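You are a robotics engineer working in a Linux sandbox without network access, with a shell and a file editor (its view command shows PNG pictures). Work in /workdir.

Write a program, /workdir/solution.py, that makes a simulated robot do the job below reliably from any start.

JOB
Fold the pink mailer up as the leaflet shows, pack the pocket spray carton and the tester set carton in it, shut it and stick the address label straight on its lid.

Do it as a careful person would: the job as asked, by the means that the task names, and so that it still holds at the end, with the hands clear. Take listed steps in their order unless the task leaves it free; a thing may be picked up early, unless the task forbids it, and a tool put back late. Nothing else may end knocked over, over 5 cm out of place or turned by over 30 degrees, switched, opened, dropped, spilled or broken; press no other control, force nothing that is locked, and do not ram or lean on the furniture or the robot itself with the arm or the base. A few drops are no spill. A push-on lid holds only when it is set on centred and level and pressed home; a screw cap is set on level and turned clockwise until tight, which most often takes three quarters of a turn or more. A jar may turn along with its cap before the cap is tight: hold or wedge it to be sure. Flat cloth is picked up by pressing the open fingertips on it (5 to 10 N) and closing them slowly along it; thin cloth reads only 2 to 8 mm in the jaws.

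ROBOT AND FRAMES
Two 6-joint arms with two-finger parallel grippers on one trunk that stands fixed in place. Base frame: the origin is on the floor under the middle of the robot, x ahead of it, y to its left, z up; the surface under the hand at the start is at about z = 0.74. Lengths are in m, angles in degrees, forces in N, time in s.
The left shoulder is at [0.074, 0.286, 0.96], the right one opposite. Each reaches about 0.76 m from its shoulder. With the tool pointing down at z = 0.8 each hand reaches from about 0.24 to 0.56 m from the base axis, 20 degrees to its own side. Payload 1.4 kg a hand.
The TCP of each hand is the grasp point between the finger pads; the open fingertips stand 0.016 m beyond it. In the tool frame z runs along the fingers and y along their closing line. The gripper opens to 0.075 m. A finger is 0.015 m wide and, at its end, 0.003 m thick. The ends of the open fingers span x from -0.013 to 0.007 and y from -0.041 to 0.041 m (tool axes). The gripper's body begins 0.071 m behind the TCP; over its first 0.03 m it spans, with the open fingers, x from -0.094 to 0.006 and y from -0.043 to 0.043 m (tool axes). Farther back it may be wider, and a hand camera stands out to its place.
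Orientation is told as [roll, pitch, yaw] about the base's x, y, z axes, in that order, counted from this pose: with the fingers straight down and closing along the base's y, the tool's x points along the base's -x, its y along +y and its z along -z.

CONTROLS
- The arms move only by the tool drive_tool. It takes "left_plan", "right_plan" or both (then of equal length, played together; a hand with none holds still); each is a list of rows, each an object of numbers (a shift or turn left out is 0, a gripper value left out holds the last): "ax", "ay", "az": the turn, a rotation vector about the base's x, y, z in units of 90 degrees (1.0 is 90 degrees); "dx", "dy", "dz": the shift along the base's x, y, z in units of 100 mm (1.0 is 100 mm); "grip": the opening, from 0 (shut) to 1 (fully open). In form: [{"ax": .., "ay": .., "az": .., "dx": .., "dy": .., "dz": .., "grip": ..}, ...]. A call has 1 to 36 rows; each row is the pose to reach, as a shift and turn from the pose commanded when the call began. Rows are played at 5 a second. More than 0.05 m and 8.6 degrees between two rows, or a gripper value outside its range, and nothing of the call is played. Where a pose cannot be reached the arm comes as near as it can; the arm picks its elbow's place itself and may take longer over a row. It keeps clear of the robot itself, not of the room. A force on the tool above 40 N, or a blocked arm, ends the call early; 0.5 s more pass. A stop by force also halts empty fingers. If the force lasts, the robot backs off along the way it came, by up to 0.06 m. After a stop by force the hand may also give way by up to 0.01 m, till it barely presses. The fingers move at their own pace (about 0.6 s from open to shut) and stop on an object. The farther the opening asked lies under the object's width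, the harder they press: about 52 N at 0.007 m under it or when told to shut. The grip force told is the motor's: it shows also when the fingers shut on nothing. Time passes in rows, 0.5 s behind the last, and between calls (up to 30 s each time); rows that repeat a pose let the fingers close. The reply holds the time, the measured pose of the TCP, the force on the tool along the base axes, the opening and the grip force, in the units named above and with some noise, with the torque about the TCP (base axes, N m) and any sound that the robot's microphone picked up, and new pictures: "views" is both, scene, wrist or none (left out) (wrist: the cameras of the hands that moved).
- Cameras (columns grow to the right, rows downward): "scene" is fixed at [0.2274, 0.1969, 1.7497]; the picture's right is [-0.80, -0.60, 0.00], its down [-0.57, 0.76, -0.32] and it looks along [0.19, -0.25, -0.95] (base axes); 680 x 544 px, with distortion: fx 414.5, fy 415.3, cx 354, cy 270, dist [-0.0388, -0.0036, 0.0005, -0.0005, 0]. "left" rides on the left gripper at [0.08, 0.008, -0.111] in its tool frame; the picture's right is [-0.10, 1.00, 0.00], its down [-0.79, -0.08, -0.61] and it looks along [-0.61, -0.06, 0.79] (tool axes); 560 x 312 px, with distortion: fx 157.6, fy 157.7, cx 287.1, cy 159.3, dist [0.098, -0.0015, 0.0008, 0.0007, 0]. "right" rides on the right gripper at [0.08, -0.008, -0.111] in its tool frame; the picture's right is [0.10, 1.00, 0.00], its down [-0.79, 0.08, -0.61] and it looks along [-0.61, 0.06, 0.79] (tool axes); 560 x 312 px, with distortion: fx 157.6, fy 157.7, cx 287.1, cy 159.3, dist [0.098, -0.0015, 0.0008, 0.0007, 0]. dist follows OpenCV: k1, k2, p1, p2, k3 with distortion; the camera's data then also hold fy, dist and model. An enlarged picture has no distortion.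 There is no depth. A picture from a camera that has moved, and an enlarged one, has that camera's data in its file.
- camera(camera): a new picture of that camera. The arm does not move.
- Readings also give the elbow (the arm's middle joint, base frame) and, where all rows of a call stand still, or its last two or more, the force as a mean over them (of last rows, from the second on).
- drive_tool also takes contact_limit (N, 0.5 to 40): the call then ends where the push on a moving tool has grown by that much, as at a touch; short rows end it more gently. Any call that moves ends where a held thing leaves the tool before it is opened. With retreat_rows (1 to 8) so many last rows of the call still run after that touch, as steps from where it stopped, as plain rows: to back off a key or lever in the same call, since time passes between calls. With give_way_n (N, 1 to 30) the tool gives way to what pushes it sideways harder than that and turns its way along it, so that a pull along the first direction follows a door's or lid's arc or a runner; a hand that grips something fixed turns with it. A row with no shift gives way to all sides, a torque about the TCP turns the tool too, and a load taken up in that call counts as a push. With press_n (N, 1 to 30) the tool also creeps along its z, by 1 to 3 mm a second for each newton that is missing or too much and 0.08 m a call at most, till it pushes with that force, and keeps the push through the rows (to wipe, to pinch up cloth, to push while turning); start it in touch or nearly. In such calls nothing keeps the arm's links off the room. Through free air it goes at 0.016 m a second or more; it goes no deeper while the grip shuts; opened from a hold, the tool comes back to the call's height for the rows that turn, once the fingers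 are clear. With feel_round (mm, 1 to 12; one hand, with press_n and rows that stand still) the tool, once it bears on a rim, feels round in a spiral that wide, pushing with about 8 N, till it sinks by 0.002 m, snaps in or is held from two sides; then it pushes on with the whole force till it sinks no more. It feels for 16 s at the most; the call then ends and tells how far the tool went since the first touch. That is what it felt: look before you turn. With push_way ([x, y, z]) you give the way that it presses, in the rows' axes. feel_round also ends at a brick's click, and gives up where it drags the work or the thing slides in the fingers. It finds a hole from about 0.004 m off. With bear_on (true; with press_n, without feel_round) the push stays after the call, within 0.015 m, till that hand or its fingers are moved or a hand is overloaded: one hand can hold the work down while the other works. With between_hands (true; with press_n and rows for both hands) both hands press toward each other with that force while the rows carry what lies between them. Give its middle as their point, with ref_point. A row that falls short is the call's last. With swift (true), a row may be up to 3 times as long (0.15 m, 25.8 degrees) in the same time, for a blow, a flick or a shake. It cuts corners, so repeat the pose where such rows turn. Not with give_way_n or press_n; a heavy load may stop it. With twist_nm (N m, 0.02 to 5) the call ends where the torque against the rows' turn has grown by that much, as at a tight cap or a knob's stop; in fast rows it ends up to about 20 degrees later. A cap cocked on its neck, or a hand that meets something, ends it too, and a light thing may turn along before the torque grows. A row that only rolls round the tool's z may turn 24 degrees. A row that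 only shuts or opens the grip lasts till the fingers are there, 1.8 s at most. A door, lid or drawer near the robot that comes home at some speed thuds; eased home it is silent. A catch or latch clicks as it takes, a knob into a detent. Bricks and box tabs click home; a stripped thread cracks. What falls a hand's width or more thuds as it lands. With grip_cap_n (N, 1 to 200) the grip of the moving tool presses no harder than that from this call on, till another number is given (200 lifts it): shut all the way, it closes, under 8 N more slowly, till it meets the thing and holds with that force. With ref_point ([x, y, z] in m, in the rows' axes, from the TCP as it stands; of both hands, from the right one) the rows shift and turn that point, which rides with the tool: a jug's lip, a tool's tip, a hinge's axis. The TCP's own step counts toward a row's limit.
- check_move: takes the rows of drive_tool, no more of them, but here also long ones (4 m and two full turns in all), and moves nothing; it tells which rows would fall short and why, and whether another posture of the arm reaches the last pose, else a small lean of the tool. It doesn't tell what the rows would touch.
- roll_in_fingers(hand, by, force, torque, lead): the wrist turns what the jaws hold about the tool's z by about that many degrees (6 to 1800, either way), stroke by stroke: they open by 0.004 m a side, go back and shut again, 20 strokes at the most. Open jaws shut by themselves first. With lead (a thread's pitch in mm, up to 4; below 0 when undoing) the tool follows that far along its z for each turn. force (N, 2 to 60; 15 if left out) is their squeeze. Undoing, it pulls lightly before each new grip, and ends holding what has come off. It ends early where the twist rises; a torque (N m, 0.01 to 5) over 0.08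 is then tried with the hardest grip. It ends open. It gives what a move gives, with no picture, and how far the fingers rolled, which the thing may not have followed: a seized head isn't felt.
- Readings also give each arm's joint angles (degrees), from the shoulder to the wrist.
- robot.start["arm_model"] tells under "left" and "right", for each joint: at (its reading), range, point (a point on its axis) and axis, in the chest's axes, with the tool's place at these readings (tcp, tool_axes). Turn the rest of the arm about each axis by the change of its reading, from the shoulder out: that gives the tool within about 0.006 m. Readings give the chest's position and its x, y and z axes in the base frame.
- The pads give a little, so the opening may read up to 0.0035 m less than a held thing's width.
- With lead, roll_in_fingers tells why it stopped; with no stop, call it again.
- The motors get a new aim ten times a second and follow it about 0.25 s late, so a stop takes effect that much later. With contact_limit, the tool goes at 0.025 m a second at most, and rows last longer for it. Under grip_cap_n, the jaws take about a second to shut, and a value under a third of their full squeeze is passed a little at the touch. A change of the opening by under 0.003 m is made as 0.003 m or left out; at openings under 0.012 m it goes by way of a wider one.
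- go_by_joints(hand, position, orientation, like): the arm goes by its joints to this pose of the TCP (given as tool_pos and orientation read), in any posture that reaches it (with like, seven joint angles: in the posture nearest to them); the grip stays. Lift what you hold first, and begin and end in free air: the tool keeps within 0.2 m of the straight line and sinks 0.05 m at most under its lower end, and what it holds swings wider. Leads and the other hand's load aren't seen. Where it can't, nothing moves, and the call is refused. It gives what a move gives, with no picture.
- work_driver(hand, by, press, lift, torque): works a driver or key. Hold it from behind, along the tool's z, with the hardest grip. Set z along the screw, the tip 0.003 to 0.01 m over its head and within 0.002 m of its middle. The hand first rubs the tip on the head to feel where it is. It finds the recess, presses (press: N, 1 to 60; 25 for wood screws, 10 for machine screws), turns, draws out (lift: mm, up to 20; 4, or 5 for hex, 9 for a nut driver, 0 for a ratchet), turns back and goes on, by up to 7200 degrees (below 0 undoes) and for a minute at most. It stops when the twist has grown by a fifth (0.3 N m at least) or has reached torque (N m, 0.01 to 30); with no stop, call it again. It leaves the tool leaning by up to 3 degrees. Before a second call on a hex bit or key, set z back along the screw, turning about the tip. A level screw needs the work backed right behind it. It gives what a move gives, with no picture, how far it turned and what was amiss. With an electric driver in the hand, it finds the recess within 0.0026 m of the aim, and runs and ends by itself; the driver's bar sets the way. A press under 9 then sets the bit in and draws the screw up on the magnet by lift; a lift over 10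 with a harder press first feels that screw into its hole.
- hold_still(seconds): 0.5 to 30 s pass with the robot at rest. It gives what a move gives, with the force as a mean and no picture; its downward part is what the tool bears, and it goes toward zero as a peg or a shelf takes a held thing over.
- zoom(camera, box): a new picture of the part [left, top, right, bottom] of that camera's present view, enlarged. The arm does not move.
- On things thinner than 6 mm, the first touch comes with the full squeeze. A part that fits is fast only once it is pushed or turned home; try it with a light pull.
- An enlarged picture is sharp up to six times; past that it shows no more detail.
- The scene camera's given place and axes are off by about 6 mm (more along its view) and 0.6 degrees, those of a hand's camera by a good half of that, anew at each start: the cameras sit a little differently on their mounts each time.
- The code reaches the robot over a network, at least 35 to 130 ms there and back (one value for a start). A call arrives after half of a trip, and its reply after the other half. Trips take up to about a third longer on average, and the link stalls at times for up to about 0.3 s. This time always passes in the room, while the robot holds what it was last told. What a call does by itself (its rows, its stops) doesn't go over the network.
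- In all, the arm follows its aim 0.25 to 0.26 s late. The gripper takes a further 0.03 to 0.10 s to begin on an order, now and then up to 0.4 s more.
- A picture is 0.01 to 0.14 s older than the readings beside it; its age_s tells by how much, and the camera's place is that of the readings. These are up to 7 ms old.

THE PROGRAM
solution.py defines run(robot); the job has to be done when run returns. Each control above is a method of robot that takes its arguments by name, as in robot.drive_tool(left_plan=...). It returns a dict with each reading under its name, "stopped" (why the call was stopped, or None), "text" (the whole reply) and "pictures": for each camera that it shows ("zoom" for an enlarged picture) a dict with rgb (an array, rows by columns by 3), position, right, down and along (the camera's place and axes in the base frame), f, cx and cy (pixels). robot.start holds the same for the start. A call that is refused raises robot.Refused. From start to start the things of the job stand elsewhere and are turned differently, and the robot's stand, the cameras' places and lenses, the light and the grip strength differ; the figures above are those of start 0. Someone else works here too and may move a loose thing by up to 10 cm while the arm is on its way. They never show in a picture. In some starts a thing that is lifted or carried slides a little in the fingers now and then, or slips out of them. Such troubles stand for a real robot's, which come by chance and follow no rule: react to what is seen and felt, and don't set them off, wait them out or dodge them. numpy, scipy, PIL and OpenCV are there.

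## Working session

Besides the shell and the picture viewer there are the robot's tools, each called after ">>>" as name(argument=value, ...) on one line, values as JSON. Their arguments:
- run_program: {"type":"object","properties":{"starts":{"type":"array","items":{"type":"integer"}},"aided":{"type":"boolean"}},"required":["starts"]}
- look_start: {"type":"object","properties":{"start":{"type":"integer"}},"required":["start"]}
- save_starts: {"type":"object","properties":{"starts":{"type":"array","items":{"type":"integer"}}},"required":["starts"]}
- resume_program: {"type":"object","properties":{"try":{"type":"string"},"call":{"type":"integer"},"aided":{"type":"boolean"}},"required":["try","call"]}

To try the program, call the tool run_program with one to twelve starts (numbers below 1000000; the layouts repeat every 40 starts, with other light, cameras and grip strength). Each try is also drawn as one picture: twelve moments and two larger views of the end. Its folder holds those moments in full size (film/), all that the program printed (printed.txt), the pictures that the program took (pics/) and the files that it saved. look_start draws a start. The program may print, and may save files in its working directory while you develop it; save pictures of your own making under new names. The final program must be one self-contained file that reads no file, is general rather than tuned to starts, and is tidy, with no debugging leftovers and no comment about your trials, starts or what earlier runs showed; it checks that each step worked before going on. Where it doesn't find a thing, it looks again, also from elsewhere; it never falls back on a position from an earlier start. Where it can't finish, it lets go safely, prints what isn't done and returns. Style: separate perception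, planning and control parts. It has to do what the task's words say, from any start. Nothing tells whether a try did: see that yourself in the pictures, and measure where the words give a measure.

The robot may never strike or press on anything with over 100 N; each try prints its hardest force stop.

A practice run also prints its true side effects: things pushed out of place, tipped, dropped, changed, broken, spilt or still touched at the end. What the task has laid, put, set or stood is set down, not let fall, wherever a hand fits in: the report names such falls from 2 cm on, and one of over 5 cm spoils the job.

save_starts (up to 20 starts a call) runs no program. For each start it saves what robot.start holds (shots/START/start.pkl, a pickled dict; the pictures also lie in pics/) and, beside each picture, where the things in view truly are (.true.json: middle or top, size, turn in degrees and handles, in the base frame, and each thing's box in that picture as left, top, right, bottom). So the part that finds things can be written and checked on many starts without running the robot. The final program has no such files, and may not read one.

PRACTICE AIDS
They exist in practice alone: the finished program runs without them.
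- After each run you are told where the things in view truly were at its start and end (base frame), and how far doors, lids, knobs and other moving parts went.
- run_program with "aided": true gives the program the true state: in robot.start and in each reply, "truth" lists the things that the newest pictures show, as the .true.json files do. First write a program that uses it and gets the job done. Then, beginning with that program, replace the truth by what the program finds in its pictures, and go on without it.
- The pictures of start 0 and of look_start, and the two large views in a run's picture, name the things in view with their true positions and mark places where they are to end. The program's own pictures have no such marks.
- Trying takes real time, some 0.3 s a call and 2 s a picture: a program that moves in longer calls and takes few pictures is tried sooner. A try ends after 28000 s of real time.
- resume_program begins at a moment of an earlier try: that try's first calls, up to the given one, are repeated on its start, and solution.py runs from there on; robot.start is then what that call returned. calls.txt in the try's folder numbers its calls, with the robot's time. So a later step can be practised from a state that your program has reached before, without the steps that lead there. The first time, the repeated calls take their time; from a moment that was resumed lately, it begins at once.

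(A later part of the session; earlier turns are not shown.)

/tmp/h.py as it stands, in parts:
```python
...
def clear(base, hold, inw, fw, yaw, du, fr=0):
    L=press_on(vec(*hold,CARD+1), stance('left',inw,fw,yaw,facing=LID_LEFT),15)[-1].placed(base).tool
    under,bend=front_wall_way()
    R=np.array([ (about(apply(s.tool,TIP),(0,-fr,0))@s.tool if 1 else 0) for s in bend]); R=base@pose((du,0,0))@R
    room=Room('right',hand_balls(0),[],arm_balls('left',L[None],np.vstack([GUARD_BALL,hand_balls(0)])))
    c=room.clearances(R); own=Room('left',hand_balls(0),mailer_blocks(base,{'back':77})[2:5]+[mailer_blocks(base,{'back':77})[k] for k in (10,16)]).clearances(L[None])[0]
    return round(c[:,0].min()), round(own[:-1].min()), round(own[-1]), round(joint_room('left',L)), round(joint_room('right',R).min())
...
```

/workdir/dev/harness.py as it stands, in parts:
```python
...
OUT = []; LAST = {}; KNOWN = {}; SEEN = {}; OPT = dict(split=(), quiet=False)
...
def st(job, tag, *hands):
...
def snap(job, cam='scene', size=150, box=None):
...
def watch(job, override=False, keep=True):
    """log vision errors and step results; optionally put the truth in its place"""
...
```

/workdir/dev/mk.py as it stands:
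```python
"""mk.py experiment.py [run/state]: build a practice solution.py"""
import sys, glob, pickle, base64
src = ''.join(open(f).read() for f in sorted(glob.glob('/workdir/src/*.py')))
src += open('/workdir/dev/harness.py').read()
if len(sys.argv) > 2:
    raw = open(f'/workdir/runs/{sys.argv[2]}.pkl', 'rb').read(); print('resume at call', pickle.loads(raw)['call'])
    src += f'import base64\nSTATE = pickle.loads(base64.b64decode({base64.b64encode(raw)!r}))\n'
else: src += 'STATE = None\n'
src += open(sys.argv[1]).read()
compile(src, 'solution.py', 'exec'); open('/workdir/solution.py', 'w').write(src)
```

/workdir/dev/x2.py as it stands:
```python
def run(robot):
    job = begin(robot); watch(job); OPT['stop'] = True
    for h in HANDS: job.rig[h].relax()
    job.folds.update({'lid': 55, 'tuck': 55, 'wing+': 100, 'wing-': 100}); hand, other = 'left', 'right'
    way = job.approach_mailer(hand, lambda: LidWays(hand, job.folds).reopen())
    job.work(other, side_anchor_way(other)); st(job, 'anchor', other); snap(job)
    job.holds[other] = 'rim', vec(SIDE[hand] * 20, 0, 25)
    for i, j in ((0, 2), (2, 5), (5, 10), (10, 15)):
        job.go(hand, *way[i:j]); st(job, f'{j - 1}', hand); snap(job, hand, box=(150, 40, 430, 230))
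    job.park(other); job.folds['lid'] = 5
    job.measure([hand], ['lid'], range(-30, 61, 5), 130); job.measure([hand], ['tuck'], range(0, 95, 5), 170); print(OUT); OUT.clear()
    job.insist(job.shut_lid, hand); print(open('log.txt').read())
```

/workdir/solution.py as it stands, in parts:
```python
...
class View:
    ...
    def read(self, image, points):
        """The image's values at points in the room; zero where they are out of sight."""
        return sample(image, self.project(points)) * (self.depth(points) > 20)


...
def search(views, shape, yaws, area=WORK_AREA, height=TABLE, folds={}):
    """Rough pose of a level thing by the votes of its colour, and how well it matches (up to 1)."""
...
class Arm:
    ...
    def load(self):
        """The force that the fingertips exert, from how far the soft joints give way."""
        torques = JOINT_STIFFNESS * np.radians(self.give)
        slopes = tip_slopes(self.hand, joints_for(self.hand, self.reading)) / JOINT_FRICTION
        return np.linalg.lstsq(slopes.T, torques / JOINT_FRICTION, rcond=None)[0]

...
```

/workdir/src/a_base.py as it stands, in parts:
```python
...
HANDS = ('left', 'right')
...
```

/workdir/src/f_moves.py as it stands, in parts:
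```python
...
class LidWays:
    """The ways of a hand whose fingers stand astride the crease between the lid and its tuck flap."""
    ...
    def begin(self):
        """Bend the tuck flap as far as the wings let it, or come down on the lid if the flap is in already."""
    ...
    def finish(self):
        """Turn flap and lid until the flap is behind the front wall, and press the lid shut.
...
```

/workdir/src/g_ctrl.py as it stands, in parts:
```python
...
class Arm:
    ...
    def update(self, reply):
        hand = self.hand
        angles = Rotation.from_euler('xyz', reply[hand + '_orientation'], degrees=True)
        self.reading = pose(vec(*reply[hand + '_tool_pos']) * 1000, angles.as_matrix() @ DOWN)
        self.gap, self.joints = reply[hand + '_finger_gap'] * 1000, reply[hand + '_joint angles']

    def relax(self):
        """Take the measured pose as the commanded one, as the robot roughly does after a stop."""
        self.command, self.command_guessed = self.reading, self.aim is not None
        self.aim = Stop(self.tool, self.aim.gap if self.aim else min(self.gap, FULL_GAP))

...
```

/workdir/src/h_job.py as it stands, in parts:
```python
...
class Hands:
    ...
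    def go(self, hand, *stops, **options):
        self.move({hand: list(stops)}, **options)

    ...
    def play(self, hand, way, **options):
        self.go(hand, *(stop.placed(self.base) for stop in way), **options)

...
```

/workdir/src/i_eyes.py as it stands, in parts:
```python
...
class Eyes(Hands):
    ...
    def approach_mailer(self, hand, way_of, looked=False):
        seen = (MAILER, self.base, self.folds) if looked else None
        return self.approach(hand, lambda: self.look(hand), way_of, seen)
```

```bash
cd /workdir && sed -n 150,200p dev/harness.py; cat dev/x1.py; grep -n "STATE = " runs/167*/solution.py | cut -c1-60; python - <<'EOF'
import re,pickle,base64,glob,sys
sys.path.insert(0,'/workdir/dev')
s=open(glob.glob('/workdir/runs/167*/solution.py')[0]).read()
m=re.search(r"STATE = pickle.loads\(base64.b64decode\((b'.*?')\)\)",s)
d=pickle.loads(base64.b64decode(eval(m[1])));print(d['call'],d['job']['folds'])
for f in sorted(glob.glob('/workdir/runs/160_start25/s*.pkl')):
    print(f, pickle.load(open(f,'rb'))['call'])
EOF
```

```text
        if sys.exc_info()[0] is Failure:
            out.append(f'CLEAR@{calls()}({sys.exc_info()[1]})')
            if OPT.get('snap_fail', True) and len(SNAPS) < 12 and job.base is not None: snap(job)
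        g()
    def insist(g, step, *a, **k):
        def logged(*a):
            tag = ' '.join([step.__name__] + [x[0] if x in HANDS else x for x in a if isinstance(x, str)])
            try: r = step(*a)
            except Failure as e:
                out.insert(0, f'FAIL {tag}: {e}'); out.append(angles()); flush(True)
                if OPT.get('stop'): snap(job); raise SystemExit
                raise
            if step.__name__ == 'calibrate' and aided: set_gauge(job)
            out.insert(0, tag + (P(job.base) if step.__name__ in ('lay_out_blank', 'bring') else '')); out.append(angles()); flush(); return r
        return g(logged, *a, **k)
    for n, f in dict(mailer_view=mview, look=look, measure=measure, look_at=look_at, look_at_lid=look_at_lid, find_things=find_things, insist=insist, stand_clear=stand_clear).items(): wrap_method(n, f)
    moved = G['was_moved']
    def was_moved(views, shape, base, folds={}):
        r = moved(views, shape, base, folds)
        if r: out.append('MOVED'); dump(('moved', shape.colour), views[0], place=base)
        return r and not override
    G['was_moved'] = was_moved
    return out
def verdict(job):
    if LAST.get('truth') is None: return
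    for c in ('left', 'right', 'scene'): job.rig.robot.camera(camera=c)
    inv = inverse(true_base()); o = f't={LAST["t"]:.0f} ' + ' '.join(f'{SHORT[k]}{v:.0f}' for k, v in sorted(KNOWN.items()) if abs(v - 90) > 4 and k[:4] != 'wing')
    for k, n in TRUE_NAMES.items():
        if n in SEEN: o += f' {k[:2]}{P(inv @ true_place(n))}z{SEEN[n]["centre"][2] * 1000 - 740:.0f}'
    log('END ' + o, True)
PHASES = ['get_ready', 'fold_walls', 'fold_sides', 'pack_cartons', 'shut', 'label']
def phases(job, last=99):
    """run the job from the saved step on, saving after each step, up to step `last`"""
    count = [0, 0]; job.done = getattr(job, 'done', 0); insist = job.insist
    def counted(step, *a, **k):
        if count[1]: return insist(step, *a, **k)
        count[0] += 1
        if count[0] <= job.done: return
        if count[0] > last: raise SystemExit
        if count[0] == job.done + 1 and count[0] > 16 and STATE and STATE['job']['done'] == job.done: job.folds = dict(keep)
        count[1] = 1
        try: insist(step, *a, **k)
        finally: count[1] = 0; job.done = count[0]
        if count[0] >= 3 and OPT.get('save', True): save(job, f's{count[0]}')
    job.insist = counted; keep = dict(job.folds)
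    if job.done: job.find_things = lambda: None
    try:
        for p in PHASES: getattr(job, p)()
    except Failure as e: log(f'GAVE UP in step {count[0]}: {e}', True)
    except SystemExit: return
    job.stand_clear(); verdict(job)
def run(robot):
    job = begin(robot); watch(job); phases(job); snap(job, size=110)
    if 'address label' in SEEN: log(str(SEEN['address label']))
2883:STATE = pickle.loads(base64.b64decode(b'gASVohwAAAAAAAB
543 {'lid': np.float64(-3.204288478569515), 'back': 90, 'front ear+': 90, 'front ear-': 90, 'front': 90, 'back ear+': 90, 'outer+': 90, 'top+': 90, 'inner+': 90, 'back ear-': 90, 'outer-': 90, 'top-': 90, 'inner-': 90, 'wing-': np.float64(106.81703147117784), 'wing+': np.float64(100.23062822659611), 'tuck': 55}
/workdir/runs/160_start25/s10.pkl 274
/workdir/runs/160_start25/s11.pkl 289
/workdir/runs/160_start25/s12.pkl 319
/workdir/runs/160_start25/s13.pkl 319
/workdir/runs/160_start25/s14.pkl 342
/workdir/runs/160_start25/s15.pkl 344
/workdir/runs/160_start25/s16.pkl 438
/workdir/runs/160_start25/s17.pkl 468
/workdir/runs/160_start25/s18.pkl 489
/workdir/runs/160_start25/s19.pkl 504
/workdir/runs/160_start25/s20.pkl 530
/workdir/runs/160_start25/s21.pkl 543
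/workdir/runs/160_start25/s3.pkl 93
/workdir/runs/160_start25/s4.pkl 125
/workdir/runs/160_start25/s5.pkl 167
/workdir/runs/160_start25/s6.pkl 200
/workdir/runs/160_start25/s7.pkl 241
/workdir/runs/160_start25/s8.pkl 241
/workdir/runs/160_start25/s9.pkl 264
```

```bash
cd /workdir && python dev/mk.py dev/x2.py 160_start25/s21
```

```text
resume at call 543
```

>>> resume_program(try="160_start25", call=604, aided=true)

```text
start 25: the program ran to its end; ended at 1473 s after 83 calls; force stops 0; side effects: none; picture: runs/168_start25/film.png
truly, at the start (base frame, m): pink mailer middle [0.483, -0.034, 0.741], turned 9.0 degrees; pocket spray carton middle [0.401, 0.292, 0.749], turned 49.0 degrees; pink mailer inside top [0.482, -0.03, 0.742], turned 9.0 degrees; tester set carton middle [0.622, 0.24, 0.748], turned 25.0 degrees; address label middle [0.377, -0.313, 0.815], turned -82.0 degrees; pink mailer left inner wall middle [0.305, -0.062, 0.741], turned to -0.0 degrees (shut 90.0, open 0.0); pink mailer left wall top middle [0.336, -0.057, 0.741], turned to -0.0 degrees (shut 90.0, open 0.0); pink mailer left outer wall middle [0.368, -0.052, 0.741], turned to -0.0 degrees (shut 90.0, open 0.0); pink mailer left front ear middle [0.39, -0.128, 0.741], turned to -0.0 degrees (shut 90.0, open 0.0); pink mailer left lid wing middle [0.361, 0.109, 0.741], turned to 0.0 degrees (shut 90.0, open 0.0); pink mailer tuck flap middle [0.447, 0.199, 0.741], turned to -0.0 degrees (shut 90.0, open 0.0); pink mailer left back ear middle [0.366, 0.028, 0.741], turned to 0.0 degrees (shut 90.0, open 0.0); pink mailer lid middle [0.458, 0.124, 0.741], turned to -0.0 degrees (shut 90.0, open 0.0); pink mailer front wall middle [0.495, -0.113,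 0.741], turned to 0.0 degrees (shut 90.0, open 0.0); pink mailer back wall middle [0.471, 0.046, 0.741], turned to -0.0 degrees (shut 90.0, open 0.0); label feeder middle [0.419, -0.307, 0.777], turned -82.0 degrees
truly, at the end (base frame, m): pink mailer middle [0.537, -0.012, 0.741], turned -101.0 degrees; pocket spray carton middle [0.56, -0.017, 0.751], turned -101.0 degrees; pink mailer inside top [0.541, -0.013, 0.742], turned -101.0 degrees; tester set carton middle [0.563, -0.016, 0.769], turned -101.0 degrees; address label middle [0.377, -0.313, 0.815], turned -82.0 degrees; pink mailer left lid wing middle [0.558, 0.058, 0.833], turned to 101.8 degrees (shut 90.0, open 0.0); pink mailer tuck flap middle [0.513, -0.007, 0.884], turned to 65.5 degrees (shut 90.0, open 0.0); pink mailer left wall top middle [0.553, 0.071, 0.8], turned to 84.9 degrees (shut 90.0, open 0.0); pink mailer left outer wall middle [0.553, 0.074, 0.771], turned to 89.5 degrees (shut 90.0, open 0.0); pink mailer lid middle [0.563, -0.017, 0.843], turned to 29.4 degrees (shut 90.0, open 0.0); pink mailer front wall middle [0.487, -0.002, 0.77], turned to 90.7 degrees (shut 90.0, open 0.0); pink mailer right lid wing middle [0.531, -0.086, 0.833], turned to 97.9 degrees (shut 90.0, open 0.0); pink mailer back wall middle [0.587, -0.021, 0.771], turned to 90.2 degrees (shut 90.0, open 0.0); pink mailer right wall top middle [0.521, -0.095, 0.799], turned to 95.2 degrees (shut 90.0, open 0.0); pink mailer right inner wall middle [0.522, -0.092, 0.771], turned to 84.1 degrees (shut 90.0, open 0.0); pink mailer right outer wall middle [0.521, -0.098, 0.771], turned to 89.6 degrees (shut 90.0, open 0.0)
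truly, parts that move: pink mailer left inner wall turns from 90 (shut) to 0 (open) degrees: -0 at the start, -0 to 94.4 on the way, 94.4 at the end; pink mailer left wall top turns from 90 (shut) to 0 (open) degrees: -0 at the start, -0 to 84.9 on the way, 84.9 at the end; pink mailer left outer wall turns from 90 (shut) to 0 (open) degrees: -0 at the start, -0 to 89.6 on the way, 89.5 at the end; pink mailer left front ear turns from 90 (shut) to 0 (open) degrees: -0 at the start, -0 to 89.5 on the way, 89.4 at the end; pink mailer left lid wing turns from 90 (shut) to 0 (open) degrees: 0 at the start, 0 to 101.9 on the way, 101.8 at the end; pink mailer tuck flap turns from 90 (shut) to 0 (open) degrees: -0 at the start, -0 to 114.9 on the way, 65.5 at the end; pink mailer left back ear turns from 90 (shut) to 0 (open) degrees: 0 at the start, 0 to 89.4 on the way, 89.4 at the end; pink mailer lid turns from 90 (shut) to 0 (open) degrees: -0 at the start, -34.5 to 54.2 on the way, 29.4 at the end
anchor: r[80 -18 60] lag[0 -2 0] F[0 0 -9] g0 box[2 0 0]y-1 B=91 L=54 t+=96
1: l[-3 -68 79] lag[0 0 0] F[0 1 0] g0 box[2 0 0]y-1 i+=84
4: l[-2 -24 155] lag[-1 -1 -1] F[0 1 1] g0 box[2 0 0]y-1 B=89 L=24 T=46
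9: l[-3 109 164] lag[0 3 2] F[1 4 -1] g0 box[2 0 0]y-1 L=-34 T=42
14: l[-2 -85 158] lag[-1 -1 1] F[-1 -1 1] g0 box[2 0 0]y-1 L=-5 T=50
['l<-2,-0,1>', 'm<-3,2,0 L-5/-5>', 'm<-3,2,0 T55/50>']
FAIL shut_lid l: the lid does not stay shut l<-3,1,0> check(row 20: the arm can't take that pose fro 0.02) !(left hand short: row 21 (row 21: the arm can't take that pose from thi) MOVED l<-1,-0,0> check(row 20: the arm can't take that pose fro 0.021) !(left hand short: row 23 (row 23: the arm can't take that pose from thi) m<-3,-1,1 L30/29 w-91/102> L=29 T=66
```

View /workdir/runs/168_start25/snaps.png

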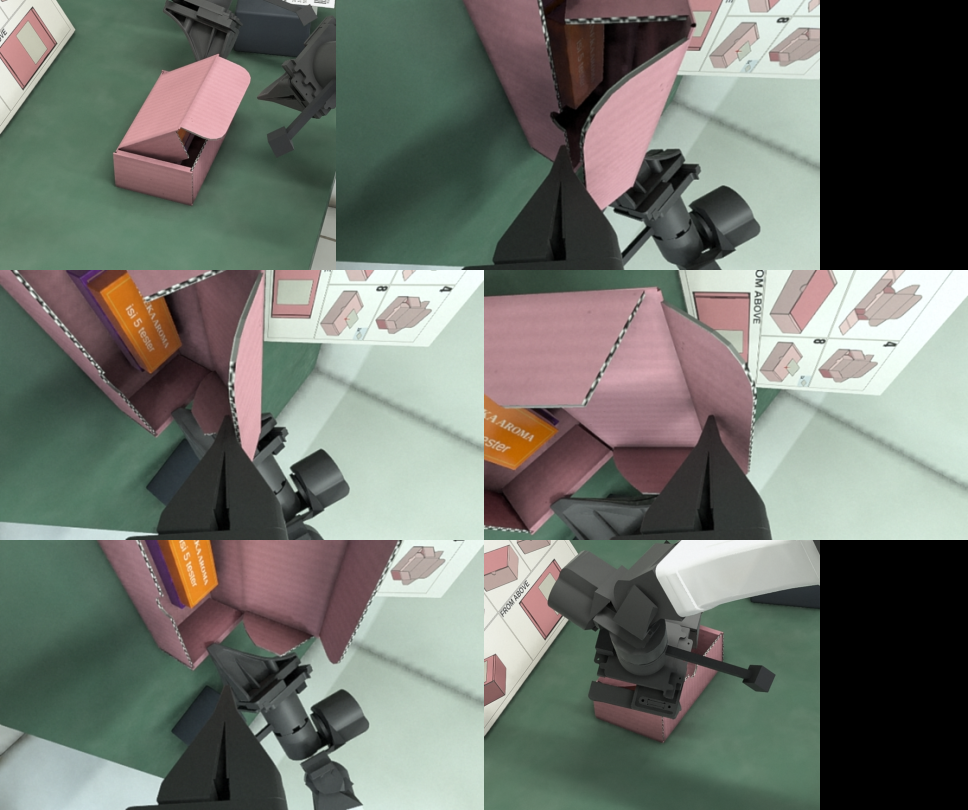

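```bash
cd /workdir && tail -22 runs/168_start25/calls.txt; cat runs/168_start25/checks.txt | cut -c1-400 | tail -8; ls runs/168_start25/film; grep -n "def approach" -A32 src/i_eyes.py; grep -n "def approach_mailer" -A16 src/*.py; grep -n "def folding" -B1 -A18 src/*.py
```

```text
666 1422.6 s camera
667 1423.2 s check_move
668 1423.4 s check_move
669 1423.7 s check_move
670 1423.9 s check_move
671 1424.2 s check_move
672 1424.4 s check_move
673 1430.0 s drive_tool
674 1430.1 s camera
675 1432.5 s drive_tool
676 1434.6 s drive_tool
677 1436.8 s drive_tool
678 1444.3 s drive_tool
679 1452.3 s drive_tool
680 1460.2 s drive_tool
681 1462.1 s drive_tool
682 1462.5 s check_move
683 1468.2 s drive_tool
684 1469.1 s go_by_joints
685 1469.2 s camera
686 1472.7 s camera
687 1472.8 s zoom
left hand would fall short: row 20 (row 20: the arm can't take that pose from this posture; short by 0.02 m and 0.0 degrees; no clear posture reaches the last pose from here; it does with the tool turned by [-1.0, -13.0, 7.0] degrees about the base axes)
left hand would fall short: row 20 (row 20: the arm can't take that pose from this posture; short by 0.02 m and 0.0 degrees; no clear posture reaches the last pose from here; it does with the tool turned by [-1.0, -13.0, 7.0] degrees about the base axes)
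left hand would fall short: row 20 (row 20: the arm can't take that pose from this posture; short by 0.021 m and 0.0 degrees; no clear posture reaches the last pose from here; it does with the tool turned by [-1.0, -13.0, 7.0] degrees about the base axes)
left hand would fall short: row 22 (row 22: the arm can't take that pose from this posture; short by 0.02 m and 0.0 degrees; no clear posture reaches the last pose from here; it does with the tool turned by [-1.0, -13.0, 7.0] degrees about the base axes)
left hand would fall short: row 25 (row 25: the arm can't take that pose from this posture; short by 0.02 m and 0.0 degrees; no clear posture reaches the last pose from here; it does with the tool turned by [-1.0, -13.0, 7.0] degrees about the base axes)
left hand would fall short: row 22 (row 22: the arm can't take that pose from this posture; short by 0.021 m and 0.0 degrees; no clear posture reaches the last pose from here; it does with the tool turned by [-1.0, -13.0, 7.0] degrees about the base axes)
left hand would fall short: row 20 (row 20: the arm can't take that pose from this posture; short by 0.021 m and 0.0 degrees; no clear posture reaches the last pose from here; it does with the tool turned by [-1.0, -13.0, 7.0] degrees about the base axes)
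left hand would fall short: row 20 (row 20: the arm can't take that pose from this posture; short by 0.02 m and 0.0 degrees; no clear posture reaches the last pose from here; it does with the tool turned by [-1.0, -13.0, 7.0] degrees about the base axes)
00_1338s.png
01_1339s.png
02_1365s.png
03_1368s.png
04_1371s.png
05_1379s.png
06_1400s.png
07_1404s.png
08_1408s.png
09_1415s.png
10_1473s.png
11_1473s.png
182:    def approach(self, hand, sight, way_of, seen=None):
183-        """Go to the start of a way that is given in a thing's axes, and give the rest of it.
184-
185-        `sight` looks at the thing, unless it was just `seen`, and again if it seems moved on arrival."""
186-        before = None
187-        for _ in range(4):
188-            shape, place, folds = seen or sight()
189-            way = way_of()
190-            self.travel(hand, way[0].placed(place))
191-            view = self.rig.view(hand)
192-            if (before is not None and apart(before, place) < 6) or not was_moved([view], shape, place, folds):
193-                if shape is not MAILER:
194-                    place = refine_with_height(view, shape, place)
195-                return [stop.placed(place) for stop in way[1:]]
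196-            before, seen = place, None
197-        raise Failure('a thing does not lie still')
198-
199:    def approach_mailer(self, hand, way_of, looked=False):
200-        seen = (MAILER, self.base, self.folds) if looked else None
201-        return self.approach(hand, lambda: self.look(hand), way_of, seen)
src/i_eyes.py:199:    def approach_mailer(self, hand, way_of, looked=False):
src/i_eyes.py-200-        seen = (MAILER, self.base, self.folds) if looked else None
src/i_eyes.py-201-        return self.approach(hand, lambda: self.look(hand), way_of, seen)
src/i_eyes.py-125-    @contextmanager
src/i_eyes.py:126:    def folding(self, cameras, creases, aim, angles, height=20):
src/i_eyes.py-127-        """Whether the moves inside go well or not, the creases that they bend are measured afterwards."""
src/i_eyes.py-128-        try:
src/i_eyes.py-129-            yield
src/i_eyes.py-130-        except Failure:
src/i_eyes.py-131-            self.stand_clear()
src/i_eyes.py-132-        self.folds = {**self.folds, **dict.fromkeys(creases, aim)}
src/i_eyes.py-133-        self.measure(cameras, creases, angles, height)
src/i_eyes.py-134-
src/i_eyes.py-135-    def look_at(self, name):
src/i_eyes.py-136-        """Find a carton or the label anew from close by; search the table if it is gone."""
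src/i_eyes.py-137-        hand, shape = 'right' if name == 'label' else 'left', SHAPES[name]
src/i_eyes.py-138-        for attempt in range(4):
src/i_eyes.py-139-            place = self.places[name]
src/i_eyes.py-140-            view = self.view_of(hand, place[:3, 3], 10 * attempt)
src/i_eyes.py-141-            view.clear &= 1 - view.cover([apply(panel_frames(self.base, self.folds)['front'], PANELS['front'].outline)])
src/i_eyes.py-142-            found = locate([view], shape, place)
src/i_eyes.py-143-            if found:
src/i_eyes.py-144-                self.places[name] = found[0]
```

```bash
cd /workdir && cat > dev/x2.py <<'EOF'
def run(robot):
    job = begin(robot); watch(job); OPT['stop'] = True
    for h in HANDS: job.rig[h].relax()
    job.folds.update({'lid': -5, 'tuck': 55, 'wing+': 100, 'wing-': 100}); hand, other = 'left', 'right'
    way = job.approach_mailer(hand, lambda: LidWays(hand, job.folds).begin()); print(job.folds['lid'], job.folds['tuck'], OUT); OUT.clear()
    for k, s in enumerate(way):
        job.go(hand, s, grip_cap_n=10); st(job, f'b{k}', hand)
        if k in (1, 3, 5, 6): snap(job, hand, box=(150, 40, 430, 230))
    for k, s in enumerate(LidWays(hand, job.folds).finish()[:7]):
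        job.play(hand, [s]); st(job, f'f{k}', hand)
        if k in (0, 2): snap(job, hand, box=(150, 40, 430, 230))
    print(OUT)
EOF
python dev/mk.py dev/x2.py 160_start25/s21; sed -n '40,70p' runs/168_start25/calls.txt | tail -0; grep -n "^6[456]" runs/168_start25/calls.txt | cut -d: -f2 | tr '\n' ';'
```

```text
resume at call 543
64 132.7 s drive_tool;65 132.8 s camera;66 133.5 s zoom;640 1390.5 s drive_tool;641 1390.8 s check_move;642 1397.7 s drive_tool;643 1397.9 s camera;644 1399.8 s camera;645 1400.2 s check_move;646 1401.5 s drive_tool;647 1401.6 s camera;648 1404.4 s camera;649 1404.8 s check_move;650 1406.7 s drive_tool;651 1406.8 s camera;652 1407.5 s camera;653 1408.0 s check_move;654 1408.2 s check_move;655 1408.4 s check_move;656 1408.7 s check_move;657 1409.0 s check_move;658 1409.2 s check_move;659 1414.5 s drive_tool;660 1414.6 s camera;661 1415.0 s camera;662 1415.5 s check_move;663 1420.7 s drive_tool;664 1421.8 s go_by_joints;665 1421.9 s camera;666 1422.6 s camera;667 1423.2 s check_move;668 1423.4 s check_move;669 1423.7 s check_move;
```

>>> resume_program(try="168_start25", call=651, aided=true)

```text
start 25: the program ran to its end; ended at 1467 s after 78 calls; force stops 0; side effects: order box flap is still touched; picture: runs/169_start25/film.png
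truly, at the start (base frame, m): pink mailer middle [0.483, -0.034, 0.741], turned 9.0 degrees; pocket spray carton middle [0.401, 0.292, 0.749], turned 49.0 degrees; pink mailer inside top [0.482, -0.03, 0.742], turned 9.0 degrees; tester set carton middle [0.622, 0.24, 0.748], turned 25.0 degrees; address label middle [0.377, -0.313, 0.815], turned -82.0 degrees; pink mailer left inner wall middle [0.305, -0.062, 0.741], turned to -0.0 degrees (shut 90.0, open 0.0); pink mailer left wall top middle [0.336, -0.057, 0.741], turned to -0.0 degrees (shut 90.0, open 0.0); pink mailer left outer wall middle [0.368, -0.052, 0.741], turned to -0.0 degrees (shut 90.0, open 0.0); pink mailer left front ear middle [0.39, -0.128, 0.741], turned to -0.0 degrees (shut 90.0, open 0.0); pink mailer left lid wing middle [0.361, 0.109, 0.741], turned to 0.0 degrees (shut 90.0, open 0.0); pink mailer tuck flap middle [0.447, 0.199, 0.741], turned to -0.0 degrees (shut 90.0, open 0.0); pink mailer left back ear middle [0.366, 0.028, 0.741], turned to 0.0 degrees (shut 90.0, open 0.0); pink mailer lid middle [0.458, 0.124, 0.741], turned to -0.0 degrees (shut 90.0, open 0.0); pink mailer front wall middle [0.495, -0.113, 0.741], turned to 0.0 degrees (shut 90.0, open 0.0); pink mailer back wall middle [0.471, 0.046, 0.741], turned to -0.0 degrees (shut 90.0, open 0.0); label feeder middle [0.419, -0.307, 0.777], turned -82.0 degrees
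truly, at the end (base frame, m): pink mailer middle [0.531, -0.009, 0.741], turned -94.0 degrees; pocket spray carton middle [0.554, -0.011, 0.751], turned -94.0 degrees; pink mailer inside top [0.535, -0.009, 0.742], turned -94.0 degrees; tester set carton middle [0.557, -0.01, 0.769], turned -94.0 degrees; address label middle [0.377, -0.313, 0.815], turned -82.0 degrees; pink mailer tuck flap middle [0.475, -0.005, 0.825], turned to 74.7 degrees (shut 90.0, open 0.0); pink mailer front wall middle [0.48, -0.005, 0.77], turned to 90.7 degrees (shut 90.0, open 0.0); pink mailer lid middle [0.537, -0.01, 0.822], turned to 62.8 degrees (shut 90.0, open 0.0); pink mailer left front ear middle [0.508, 0.077, 0.769], turned to 89.5 degrees (shut 90.0, open 0.0); pink mailer left lid wing middle [0.532, 0.064, 0.804], turned to 101.8 degrees (shut 90.0, open 0.0); pink mailer left wall top middle [0.537, 0.075, 0.8], turned to 84.9 degrees (shut 90.0, open 0.0); pink mailer left inner wall middle [0.537, 0.072, 0.772], turned to 94.3 degrees (shut 90.0, open 0.0); pink mailer left outer wall middle [0.537, 0.078, 0.771], turned to 89.6 degrees (shut 90.0, open 0.0); pink mailer right lid wing middle [0.521, -0.083, 0.804], turned to 97.9 degrees (shut 90.0, open 0.0); pink mailer right wall top middle [0.524, -0.093, 0.799], turned to 95.2 degrees (shut 90.0, open 0.0); pink mailer right outer wall middle [0.524, -0.096, 0.771], turned to 89.6 degrees (shut 90.0, open 0.0)
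truly, parts that move: pink mailer left inner wall turns from 90 (shut) to 0 (open) degrees: -0 at the start, -0 to 94.3 on the way, 94.3 at the end; pink mailer left wall top turns from 90 (shut) to 0 (open) degrees: -0 at the start, -0 to 84.9 on the way, 84.9 at the end; pink mailer left outer wall turns from 90 (shut) to 0 (open) degrees: -0 at the start, -0 to 89.6 on the way, 89.6 at the end; pink mailer left front ear turns from 90 (shut) to 0 (open) degrees: -0 at the start, -0 to 89.5 on the way, 89.5 at the end; pink mailer left lid wing turns from 90 (shut) to 0 (open) degrees: 0 at the start, 0 to 101.9 on the way, 101.8 at the end; pink mailer tuck flap turns from 90 (shut) to 0 (open) degrees: -0 at the start, -0 to 107.8 on the way, 74.7 at the end; pink mailer left back ear turns from 90 (shut) to 0 (open) degrees: 0 at the start, 0 to 0 on the way, 0 at the end; pink mailer lid turns from 90 (shut) to 0 (open) degrees: -0 at the start, -34.5 to 63.4 on the way, 62.8 at the end
-5.700566431267823 54.24809948211199 ['l<-0,-1,0>', "check(row 21: the arm can't take that pose fro 0.021)", "check(row 23: the arm can't take that pose fro 0.02)", "check(row 24: the arm can't take that pose fro 0.02)", "check(row 22: the arm can't take that pose fro 0.021)", "check(row 21: the arm can't take that pose fro 0.02)", "check(row 24: the arm can't take that pose fro 0.02)", "!(left hand short: row 24 (row 24: the arm can't take that pose from thi)", 'MOVED', 'l<-0,-1,0>', "check(row 21: the arm can't take that pose fro 0.021)", "check(row 22: the arm can't take that pose fro 0.021)", "check(row 25: the arm can't take that pose fro 0.02)", "check(row 22: the arm can't take that pose fro 0.021)", "check(row 20: the arm can't take that pose fro 0.021)", "check(row 20: the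 arm can't take that pose fro 0.02)", "!(left hand short: row 26 (row 26: the arm can't take that pose from thi)"]
b0: l[-6 57 217] lag[0 0 0] F[2 4 4] g68 box[0 1 0]y-0 i+=84 L=-5 t+=95
b1: l[-5 49 194] lag[2 6 -1] F[5 9 9] g68 box[0 1 0]y-0 
b2: l[-6 17 170] lag[3 13 8] F[2 3 3] g65 box[1 1 0]y-0 L=-3 T=52
b3: l[-5 13 165] lag[2 6 -2] F[2 4 0] g65 box[1 1 0]y-0 L=1 T=65
b4: l[-5 18 162] lag[2 -5 -7] F[3 4 -2] g59 box[1 1 0]y-0 L=-0 T=82
b5: l[-4 33 161] lag[1 -20 -21] F[4 5 -4] g56 box[1 2 4]y-0t5 T=95
b6: l[-3 46 159] lag[0 -34 -31] F[4 4 -5] g50 box[1 2 7]y-0t8 T=103
f0: l[-3 44 159] lag[0 -35 -35] F[3 2 -8] g42 box[1 2 6]y-0t6 T=108
f1: l[-3 12 145] lag[0 -13 -27] F[4 4 -7] g37 box[1 9 26]y-0t31 L=63 T=82
f2: l[-9 -24 97] lag[6 15 15] F[1 2 0] g34 box[1 44 0]y-1 L=61 T=68
f3: l[-11 -31 90] lag[8 14 17] F[1 2 0] g30 box[1 44 0]y-1 
f4: l[-12 -38 81] lag[9 14 18] F[1 2 -1] g28 box[1 44 0]y-1 
f5: l[-11 -43 73] lag[8 14 17] F[2 3 -2] g25 box[1 44 0]y-1 
f6: l[-11 -44 65] lag[8 17 14] F[2 4 -2] g30 box[1 46 0]y-1 L=63 T=75
["!(left hand short: row 5 (row 5: the arm can't take that pose from this )", "!(left hand short: row 2 (row 2: the arm can't take that pose from this )"]
```

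```bash
cd /workdir && sed -n 1,150p src/f_places.py
```

```text
# ============================================================== planning: places on the table

FRONT_EARS_SPRUNG = {'front ear+': -15, 'front ear-': -15}
WALLS_UP = {'front': 88, 'back': 82, **FRONT_EARS_SPRUNG}
BASE_CORNERS = PANELS['base'].outline
BEST_SPOT = vec(400, -10)
HANDY_SPOT = vec(380, 280)


def side_folded(hand):
    side = [name + MARK[hand] for name in ('front ear', 'back ear', 'outer', 'top', 'inner')]
    return dict.fromkeys(['front', 'back', *side], 90)


TRAY = {**side_folded('right'), **side_folded('left')}
SHUT = {**TRAY, 'lid': 90, 'tuck': 90, 'wing+': 90, 'wing-': 90}


def thinned(balls, cell=16):
    return balls[np.unique(np.round(balls / cell), axis=0, return_index=True)[1]]


def shortfall(have, want, unit_of_cost):
    return (np.maximum(want - have, 0) / unit_of_cost) ** 2


def crowding(clearance):
    return shortfall(clearance, 22, 5) + shortfall(clearance, 11, 2)


def candidate_places(facing):
    return np.array([flat_pose(x, y, facing + yaw) for yaw in (0, -8, 8, -16, 16)
                     for x in range(315, 511, 15) for y in range(-180, 181, 15)])


class Stage:
    """The room that the mailer in one state and the hands' ways on it take up, in its axes."""

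    def __init__(self, facing, folds, ways, carried=BASE_CORNERS):
        self.facing, self.carried, self.tools = facing, carried, {}
        card = MAILER.points('edge', np.eye(4), folds)
        self.card, self.hands = thinned(np.c_[card, np.zeros(len(card))]), np.zeros((0, 4))
        for hand, way in ways.items():
            self.tools[hand] = np.array([stop.tool for stop in way])
            for stop in way:
                balls = np.vstack([GUARD_BALL, hand_balls(stop.gap)])
                self.hands = np.vstack([self.hands, np.c_[apply(stop.tool, balls[:, :3]), balls[:, 3]]])
        self.hands = thinned(self.hands)
        low = self.hands[(self.hands[:, 3] < GUARD_BALL[3]) & (self.hands[:, 2] - self.hands[:, 3] < 90)]
        self.balls = np.vstack([self.card, low])

    @staticmethod
    def clearance(block, bases, balls):
        return (block.distance(apply(bases, balls[:, :3])) - balls[:, 3]).min(-1, initial=500)

    def costs(self, bases, table, places):
        """How ill each of a stack of poses suits the stage, by cause."""
        costs = {'edge': shortfall(table.inset(apply(bases, self.carried)).min(-1), 12, 4),
                 'back': crowding(self.clearance(table, bases, self.card)),
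                 'trunk': shortfall(self.clearance(TRUNK, bases, self.hands), 22, 3)
                 + shortfall(self.clearance(TRUNK, bases, self.card), -15, 12)}
        for hand, tools in self.tools.items():
            costs[hand] = shortfall(joint_room(hand, bases[:, None] @ tools).min(-1), 12, 2.5)
        for name, place in places.items():
            near = crowding(self.clearance(thing_block(name, place), bases, self.balls))
            costs[name] = np.minimum(near, 14) if name in CARTONS else near
        return costs

    def rating(self, bases, table, places):
        """All costs together, with that of lying far from the middle or turned aside."""
        askew = wrap(np.degrees(np.arctan2(bases[:, 1, 0], bases[:, 0, 0])) - self.facing)
        return (sum(self.costs(bases, table, places).values()) + (askew / 8) ** 2
                + (np.linalg.norm(bases[:, :2, 3] - BEST_SPOT, axis=1) / 70) ** 2)

    def best_place(self, table, places):
        bases = candidate_places(self.facing)
        return bases[self.rating(bases, table, places).argmin()]

    def swept(self, bases):
        """The balls in the room that are low enough to meet a carton."""
        low = self.balls[self.balls[:, 2] - self.balls[:, 3] < 28]
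        return thinned(np.c_[apply(bases, low[:, :3]).reshape(-1, 3), np.tile(low[:, 3], len(bases))], 10)


def side_stage(hand):
    """One hand folds the ears and the double wall on its side while the other holds the mailer."""
    holder, (scoop, lifts) = OTHER[hand], scoop_way(hand)
    holds = holding_way(holder, 'front', WALLS_UP) + holding_way(holder, 'lid', WALLS_UP) * (hand == 'right')
    return Stage(LID_AWAY, {**WALLS_UP, **(side_folded('right') if hand == 'left' else {})}, {
        holder: holds + [holds[-1].moved(UP * lifts[0])],
        hand: ear_way(hand, 'front') + ear_way(hand, 'back') + scoop + roll_way(hand) + click_way(hand)})


def wall_stage():
    holding = [stop.moved((sway, 0, 0)) for stop in hold_down_way('left') for sway in (0, -14)]
    left = sum(prise_way(), []) + back_wall_way() + holding
    return Stage(LID_LEFT, {}, {'left': left, 'right': sum(front_wall_way(), hold_down_way('right'))},
                 np.vstack([BASE_CORNERS * (0.8, 1, 1), (0, TUCK_END + 5, 0)]))


def lid_stage(hand, grip=None):
    """Both hands fold the wings, `hand` shuts the lid and the right one lays the label."""
    ways = {each: holding_way(each, 'tuck', TRAY) + wing_way(each) for each in HANDS}
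    lid = LidWays(hand, {'tuck': 48})
    ways[hand] += tuck_way(hand) + lid.begin() + lid.finish()
    ways[OTHER[hand]] += anchor_way(OTHER[hand])
    if grip:
        ways['right'] += [stop.placed(LABEL_SPOT) for stop in grip.lay_way()]
    return Stage(LID_AWAY, TRAY, ways)


def plan_label(table, label, bases):
    """The grip that best takes the label and lays it on the mailer at one of these poses.

    Gives the grips with their costs at each pose."""
    options = []
    for flip in (-1, 1):
        for askew in range(-60, 61, 15):
            def taking(slope):
                grip = LabelGrip(slope, askew, flip)
                tools = label @ np.array([stop.tool for stop in grip.take_way()])
                trunk = Room('right', hand_balls(40), []).clearances(tools).min()
                return (shortfall(joint_room('right', tools).min(), 10, 2.5) + shortfall(trunk, 15, 4)
                        + ((slope - 58) / 8) ** 2 + (askew / 25) ** 2), slope

            cost, slope = min(map(taking, range(40, 76, 5)))
            options.append((cost, LabelGrip(slope, askew, flip)))
    rated = []
    for cost, grip in sorted(options, key=lambda option: option[0])[:8]:
        stage = Stage(LID_AWAY, SHUT, {'right': [stop.placed(LABEL_SPOT) for stop in grip.lay_way()]})
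        rated.append((grip, cost + sum(stage.costs(bases, table, {'label': label}).values())))
    return rated


def plan_finish(table, label):
    """Which hand shuts the lid and how the label is gripped, so that one place suits both."""
    bases = candidate_places(LID_AWAY)
    shutting = {hand: lid_stage(hand).rating(bases, table, {'label': label}) + 2 * (hand == 'right')
                for hand in HANDS}
    options = [((shutting[hand] + costs).min(), hand, grip)
               for grip, costs in plan_label(table, label, bases) for hand in HANDS]
    return min(options, key=lambda option: option[0])[1:]


def plan_slide(stage, start, goal, table, places):
    """Poses on a way over the table from start to goal that keeps the stage clear of things."""
    swing = wrap(yaw_of(goal) - yaw_of(start))
    count = int(max(abs(swing) / 8, np.linalg.norm((goal - start)[:2, 3]) / 20)) + 7
```

```bash
cd /workdir && sed -n 1,303p src/j_steps.py; sed -n 420,440p src/j_steps.py; cat src/k_run.py
```

```text
# ============================================================== control: the steps

DRAG_FORCE = 13
CARTON_GRIP = 20
DOUBLE_WALL = 9
EAR_WELL_IN = 77
EAR_IN = 66
AJAR = 25
PRISED_LID = 4
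SKIMMING = 2


class Handling(Eyes):
    """Taking hold of the mailer and the cartons and moving them about."""

    def __init__(self, robot):
        super().__init__(robot)
        self.berth = None

    def strayed(self):
        """Whether the mailer has left the place that it was brought to."""
        return apart(self.base, self.berth) > 30

    def hold(self, hand, place, path=None):
        """Press on the mailer's base, or pinch it at one of the GRIPS and slide it along `path` or to its berth."""
        def way():
            steeper = steepening(self.base)
            return pinch_way(hand, place, self.folds, steeper) if place in GRIPS else hold_down_way(hand, steeper)

        if self.holds.get(hand, [None])[0] != place:
            self.park(OTHER[hand])
            stops = self.approach_mailer(hand, way)
            self.holds[hand] = place, (way()[0].tool - way()[1].tool)[:3, 3]
            self.go(hand, *stops)
        if place in GRIPS:
            self.require_card(hand)
            if path is not None or self.strayed():
                self.slide(hand, [self.berth] if path is None else path)
            self.go(hand, Stop(push=STEADYING))

    def slide(self, hand, path):
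        """Take the pinched mailer through these poses."""
        held = inverse(self.base) @ self.rig[hand].aim.tool
        self.go(hand, Stop(), *(Stop(base @ held, speed=80) for base in path))
        self.base = self.berth = path[-1]
        self.require_card(hand)

    def require_card(self, hand):
        require(0.6 < self.rig[hand].gap < 5, 'the fingers missed the card')

    def route(self, stage, mover, leeway=0):
        """The path to a better place for a stage, with cartons cleared off it; None if this one will do."""
        self.check_cartons()
        for _ in range(4):
            goal = stage.best_place(self.table, self.places)
            here, there = stage.rating(np.array([self.base, goal]), self.table, self.places)
            stays = here < there + leeway + (2.5 if apart(self.base, goal) > 15 else 25)
            path = self.base[None] if stays else plan_slide(mover, self.base, goal, self.table, self.places)
            swept = np.vstack([stage.swept(path[-1:]), mover.swept(path)])
            blocking = [name for name in CARTONS if name in self.places
                        and in_the_way(name, self.places[name], swept)]
            if not blocking:
                break
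            self.insist(self.put_aside, blocking[0], swept)
        return path if len(path) > 1 else None

    def drag(self, path):
        """Press both hands on the flat blank and draw it along as much of a path as they can."""
        tools, pressed = plan_drag(path, self.table, self.obstacles()), UP * -DRAG_FORCE
        for hand in HANDS:
            self.travel(hand, Stop(pose(UP * 35) @ tools[hand][0], 0))
        landings, pulls = {}, {}
        for hand in HANDS:
            down, steps = Stop(tools[hand][0], speed=LANDING), np.diff(tools[hand][:, :3, 3], axis=0)
            drags = steps / np.maximum(np.linalg.norm(steps, axis=1, keepdims=True), 3) * DRAG_FORCE / 2
            landings[hand] = [down.moved(UP * 16, speed=80), down, down.but(push=pressed)]
            pulls[hand] = [Stop(tool, push=pressed + drag, speed=70) for tool, drag in zip(tools[hand][1:], drags)]
        self.move(landings)
        with suppress(Failure):
            self.move(pulls, in_step=True)
            for _ in range(3):
                self.move({hand: [Stop(push=arm.aim.push + arm.push_for(arm.lag * (1, 1, 0)), rest=0.4)]
                           for hand, arm in self.rig.arms.items()})
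            self.move({hand: [Stop(push=pressed)] for hand in HANDS})
        self.base = path[len(tools['left']) - 1]
        self.move({hand: [Stop(self.rig[hand].tool), Stop(pose(UP * 40) @ self.rig[hand].tool)] for hand in HANDS})

    def lay_out_blank(self):
        stage, mover = wall_stage(), Stage(LID_LEFT, {}, {}, np.array([(0, 41, 0)]) + BASE_CORNERS / 2)
        for leeway in (0, 0, 0, 0, 3, 8, 20, 50):
            self.find_blank()
            path = self.route(stage, mover, leeway)
            if path is None:
                self.berth = self.base
                return
            self.drag(path)
        raise Failure('the blank does not follow the hands')

    def bring(self, stage, hand, place):
        """Pinch the mailer and slide it to where there is room for a stage."""
        steeper = steepening(self.base)
        mover = Stage(stage.facing, self.folds, {hand: pinch_way(hand, place, self.folds, steeper)[-1:]})
        path = self.route(stage, mover)
        self.berth = self.base
        self.hold(hand, place, path)
        if steeper > 4:
            self.let_go(hand)

    def carton_room(self, name):
        return Room('left', hand_balls(CARTONS[name][1] + 20), self.obstacles(name) + mailer_blocks(self.base, self.folds))

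    def draw_nearer(self, name):
        """Press on a carton that cannot be gripped where it lies, and slide it to a better place."""
        top = apply(self.places[name], UP * CARTONS[name][2])
        shift, rotation = plan_nudge(self.carton_room(name), self.table, top)
        pull = unit(shift)
        above, down, pressed = press_on(top, rotation, 7)
        self.travel('left', above.moved(UP * 15))
        self.go('left', above, down, pressed, pressed.moved(shift, push=pressed.push + pull * 3, speed=50),
                Stop(push=pressed.push))
        self.places[name] = pose(shift) @ self.places[name]
        self.back_off('left', UP * 40)

    def get_within_reach(self, name, goal_of):
        for _ in range(4):
            if plan_carry(self.carton_room(name), name, self.places[name], goal_of())[0] > 0:
                break
            self.draw_nearer(name)
            self.look_at(name)

    def has_carton(self, name):
        return abs(self.rig['left'].gap - CARTONS[name][1]) < 6

    def pick_up(self, name, goal_of):
        """Lift a carton by a grip that suits its goal. Gives the tool in its axes, and the goal."""
        def plan():
            return plan_carry(self.carton_room(name), name, self.places[name], goal_of())

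        def way():
            ease, held, _ = plan()
            require(ease >= 0, f'the {name} carton cannot be reached')
            grip = Stop(held, CARTONS[name][1] + 20, speed=50)
            return [grip.moved(UP * 35), grip.moved(UP * 24), grip]

        self.get_within_reach(name, goal_of)
        above, grip = self.approach('left', lambda: self.look_at(name), way, (SHAPES[name], self.places[name], {}))
        self.go('left', above, grip)
        self.go('left', Stop(gap=0, rest=1.2), grip_cap_n=CARTON_GRIP)
        self.go('left', grip.moved(UP * 25, gap=0))
        return plan()[1:]

    @contextmanager
    def carrying(self, name, held):
        """The moves inside take a lifted carton to its goal, where it is let go; or else it is put back."""
        arm, origin = self.rig['left'], self.places.pop(name)
        arm.cargo = carton_balls(name, held)
        try:
            require(self.has_carton(name), f'the {name} carton slipped from the fingers')
            yield
        except Failure:
            self.places[name] = origin
            if self.has_carton(name):
                above, low = setting_way(origin, held, 25)
                self.travel('left', above)
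                self.go('left', low)
            raise
        finally:
            arm.cargo = NO_BALLS
            self.go('left', Stop(gap=CARTONS[name][1] + 5, rest=0.6), grip_cap_n=FULL_GRIP)
            self.back_off('left', (arm.tool @ inverse(held))[:3, 2] * 80)

    def set_down(self, name, low):
        require(self.has_carton(name), f'the {name} carton slipped from the fingers')
        self.go('left', low)

    def put_aside(self, name, swept):
        self.park('right')
        self.look_at(name)
        self.get_within_reach(name, lambda: self.places[name])
        spot = plan_parking(self.carton_room(name), name, self.table, self.places, swept)
        held, goal = self.pick_up(name, lambda: spot)
        with self.carrying(name, held):
            above, low = setting_way(pose(UP * 1.5) @ goal, held, 25)
            self.travel('left', above)
            self.set_down(name, low)
            self.places[name] = goal
        self.look_at(name)
        self.park('left')


class Job(Handling):
    """The steps of the leaflet. Each looks at what it has done and fails if that is not right."""

    def __init__(self, robot):
        super().__init__(robot)
        self.label_grip = None

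    def raise_back_wall(self):
        flat = self.folds.get('back', 0) < 10
        self.hold('right', 'base')
        if flat and self.strayed():
            self.lay_out_blank()
            self.hold('right', 'base')
        self.look('left')
        with self.folding(['scene', 'right'], ['back'], WALLS_UP['back'], range(0, 101, 4)):
            if flat:
                loosen, pinch, swing = prise_way()
                self.work('left', loosen)
                self.play('left', [stop.moved(UP * (SKIMMING - self.rig['left'].lag[2])) for stop in pinch])
                self.require_card('left')
                self.folds['lid'] = PRISED_LID
                self.play('left', swing + back_wall_way())
            else:
                self.work('left', back_wall_way())
        require(self.folds['back'] > 70, 'the back wall does not stand')

    def get_under_front_wall(self, under):
        """The left hand tilts the mailer by its lid for the right one, and then holds it down."""
        self.hold('left', 'lid')
        tilt, standing = tilt_way(self.folds, steepening(self.base)), self.folds
        self.folds = {**standing, 'back': 88}
        self.look('right')
        self.travel('right', under[0].placed(self.base))
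        self.play('left', tilt)
        self.play('right', under[1:])
        self.play('left', tilt[-2:0:-1])
        self.let_go('left')
        self.work('left', hold_down_way('left', steepening(self.base)))
        self.folds = {**standing, 'back': standing['back'] - 6}
        self.holds['left'] = 'base', UP * 14

    def raise_front_wall(self):
        under, rise, bend = front_wall_way()
        with self.folding(['scene', 'right'], ['front'], WALLS_UP['front'], range(0, 101, 4)):
            if self.folds.get('front', 0) < 25:
                self.get_under_front_wall(under)
            else:
                self.hold('left', 'base')
                self.work('right', under)
            self.play('right', rise)
            self.play('left', step_back_way(steepening(self.base)))
            self.holds['left'] = 'base', vec(0, -18, 22)
            self.play('right', bend)
            self.folds.update(FRONT_EARS_SPRUNG)
        require(self.folds['front'] > 72, 'the front wall does not stand')

    def fold_ear(self, hand, wall, least):
        ear = f'{wall} ear{MARK[hand]}'
        self.hold(OTHER[hand], 'lid' if (hand, wall) == ('right', 'back') else 'front')
        self.look(hand)
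        with self.folding([hand], [ear], 90, range(0, 125, 5)):
            self.work(hand, ear_way(hand, wall))
        require(self.folds[ear] > least, f'a {wall} ear does not stay in')

    def fold_ears(self, hand, least):
        front, back = (f'{wall} ear{MARK[hand]}' for wall in ('front', 'back'))
        if self.folds.get(front, 0) < least:
            self.fold_ear(hand, 'front', least)
        if self.folds.get(back, 0) < least:
            self.fold_ear(hand, 'back', least)
            self.measure([hand], [front], range(0, 125, 5), 20)
        if self.folds[front] < least:
            self.fold_ear(hand, 'front', least)

    def scoop_side_flap(self, hand):
        """The other hand lifts the mailer, so that this one gets under the flap."""
        holder, (way, lifts) = OTHER[hand], scoop_way(hand)
        held = self.rig[holder].aim
        loose = held.but(push=(0, 0, 0), speed=80)
        self.travel(hand, way[0].placed(self.base))
        self.go(holder, loose, loose.moved(UP * lifts[0]))
        self.play(hand, way[1:2])
        self.move({holder: [loose.moved(UP * lift, speed=200) for lift in lifts[2:]],
                   hand: [stop.placed(self.base).but(speed=200) for stop in way[2:]]}, in_step=True)
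        self.go(holder, loose.but(speed=LANDING), held.moved(self.base[:3, 1] * -2 * (hand == 'right')))
        self.require_card(holder)

    def seat_tab(self, hand):
        """Lean on the inner wall, then free the outer one: the pad drags the tab into its slot."""
        holder, arm = OTHER[hand], self.rig[hand]
        outward = self.base[:3, 0] * -SIDE[hand]
        held, leaning = self.rig[holder].aim, Stop(arm.tool, push=outward * 7.5 + arm.tool[:3, 2] * 6 - UP * 5)
        self.move({hand: [leaning], holder: [Stop(push=outward * -4 - UP * 12)]})
        self.go(hand, leaning.moved(outward * 4 - UP * 2, gap=15, rest=0.8))
        self.move({hand: [Stop(arm.tool)], holder: [held]})
        self.go(hand, Stop(gap=24, rest=0.4))
        self.back_off(hand, arm.tool[:3, 2] * -75)

    def roll_side_wall(self, hand):
        flap = [name + MARK[hand] for name in ('outer', 'top', 'inner')]
        self.hold(OTHER[hand], 'lid' if hand == 'right' else 'front')
        self.look(hand)
        self.rig.heard = ''
        curled = self.folds.get(flap[0], 0) > 20
        *roll, squeeze = roll_way(hand, curled)
        with self.folding([hand], flap, 90, (0, 25, 50, 90)):
            if curled:
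                self.work(hand, roll)
            else:
                self.scoop_side_flap(hand)
                self.play(hand, roll)

    def shut(self):
        hand, self.label_grip = plan_finish(self.table, self.places['label'])
        self.insist(self.bring, lid_stage(hand, self.label_grip), OTHER[hand], 'tuck')
        self.insist(self.fold_wing, hand)
        self.insist(self.fold_wing, OTHER[hand])
        self.insist(self.fold_tuck, hand)
        self.insist(self.shut_lid, hand, tries=5)

    def label(self):
        self.insist(self.take_label)
        self.insist(self.lay_label, tries=1)
        self.insist(self.press_label, tries=2)


def run(robot):
    job = Job(robot)
    to_do = {'laying out the blank': job.get_ready, 'raising the front and back walls': job.fold_walls,
             'folding the side walls': job.fold_sides, 'packing the cartons': job.pack_cartons,
             'shutting the lid': job.shut, 'sticking on the label': job.label}
    try:
        for name in list(to_do):
            to_do[name]()
            del to_do[name]
    except (Failure, robot.Refused) as trouble:
        print(f'Stopped because {trouble}. Not done: {", ".join(to_do)}.')
    job.stand_clear()
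```

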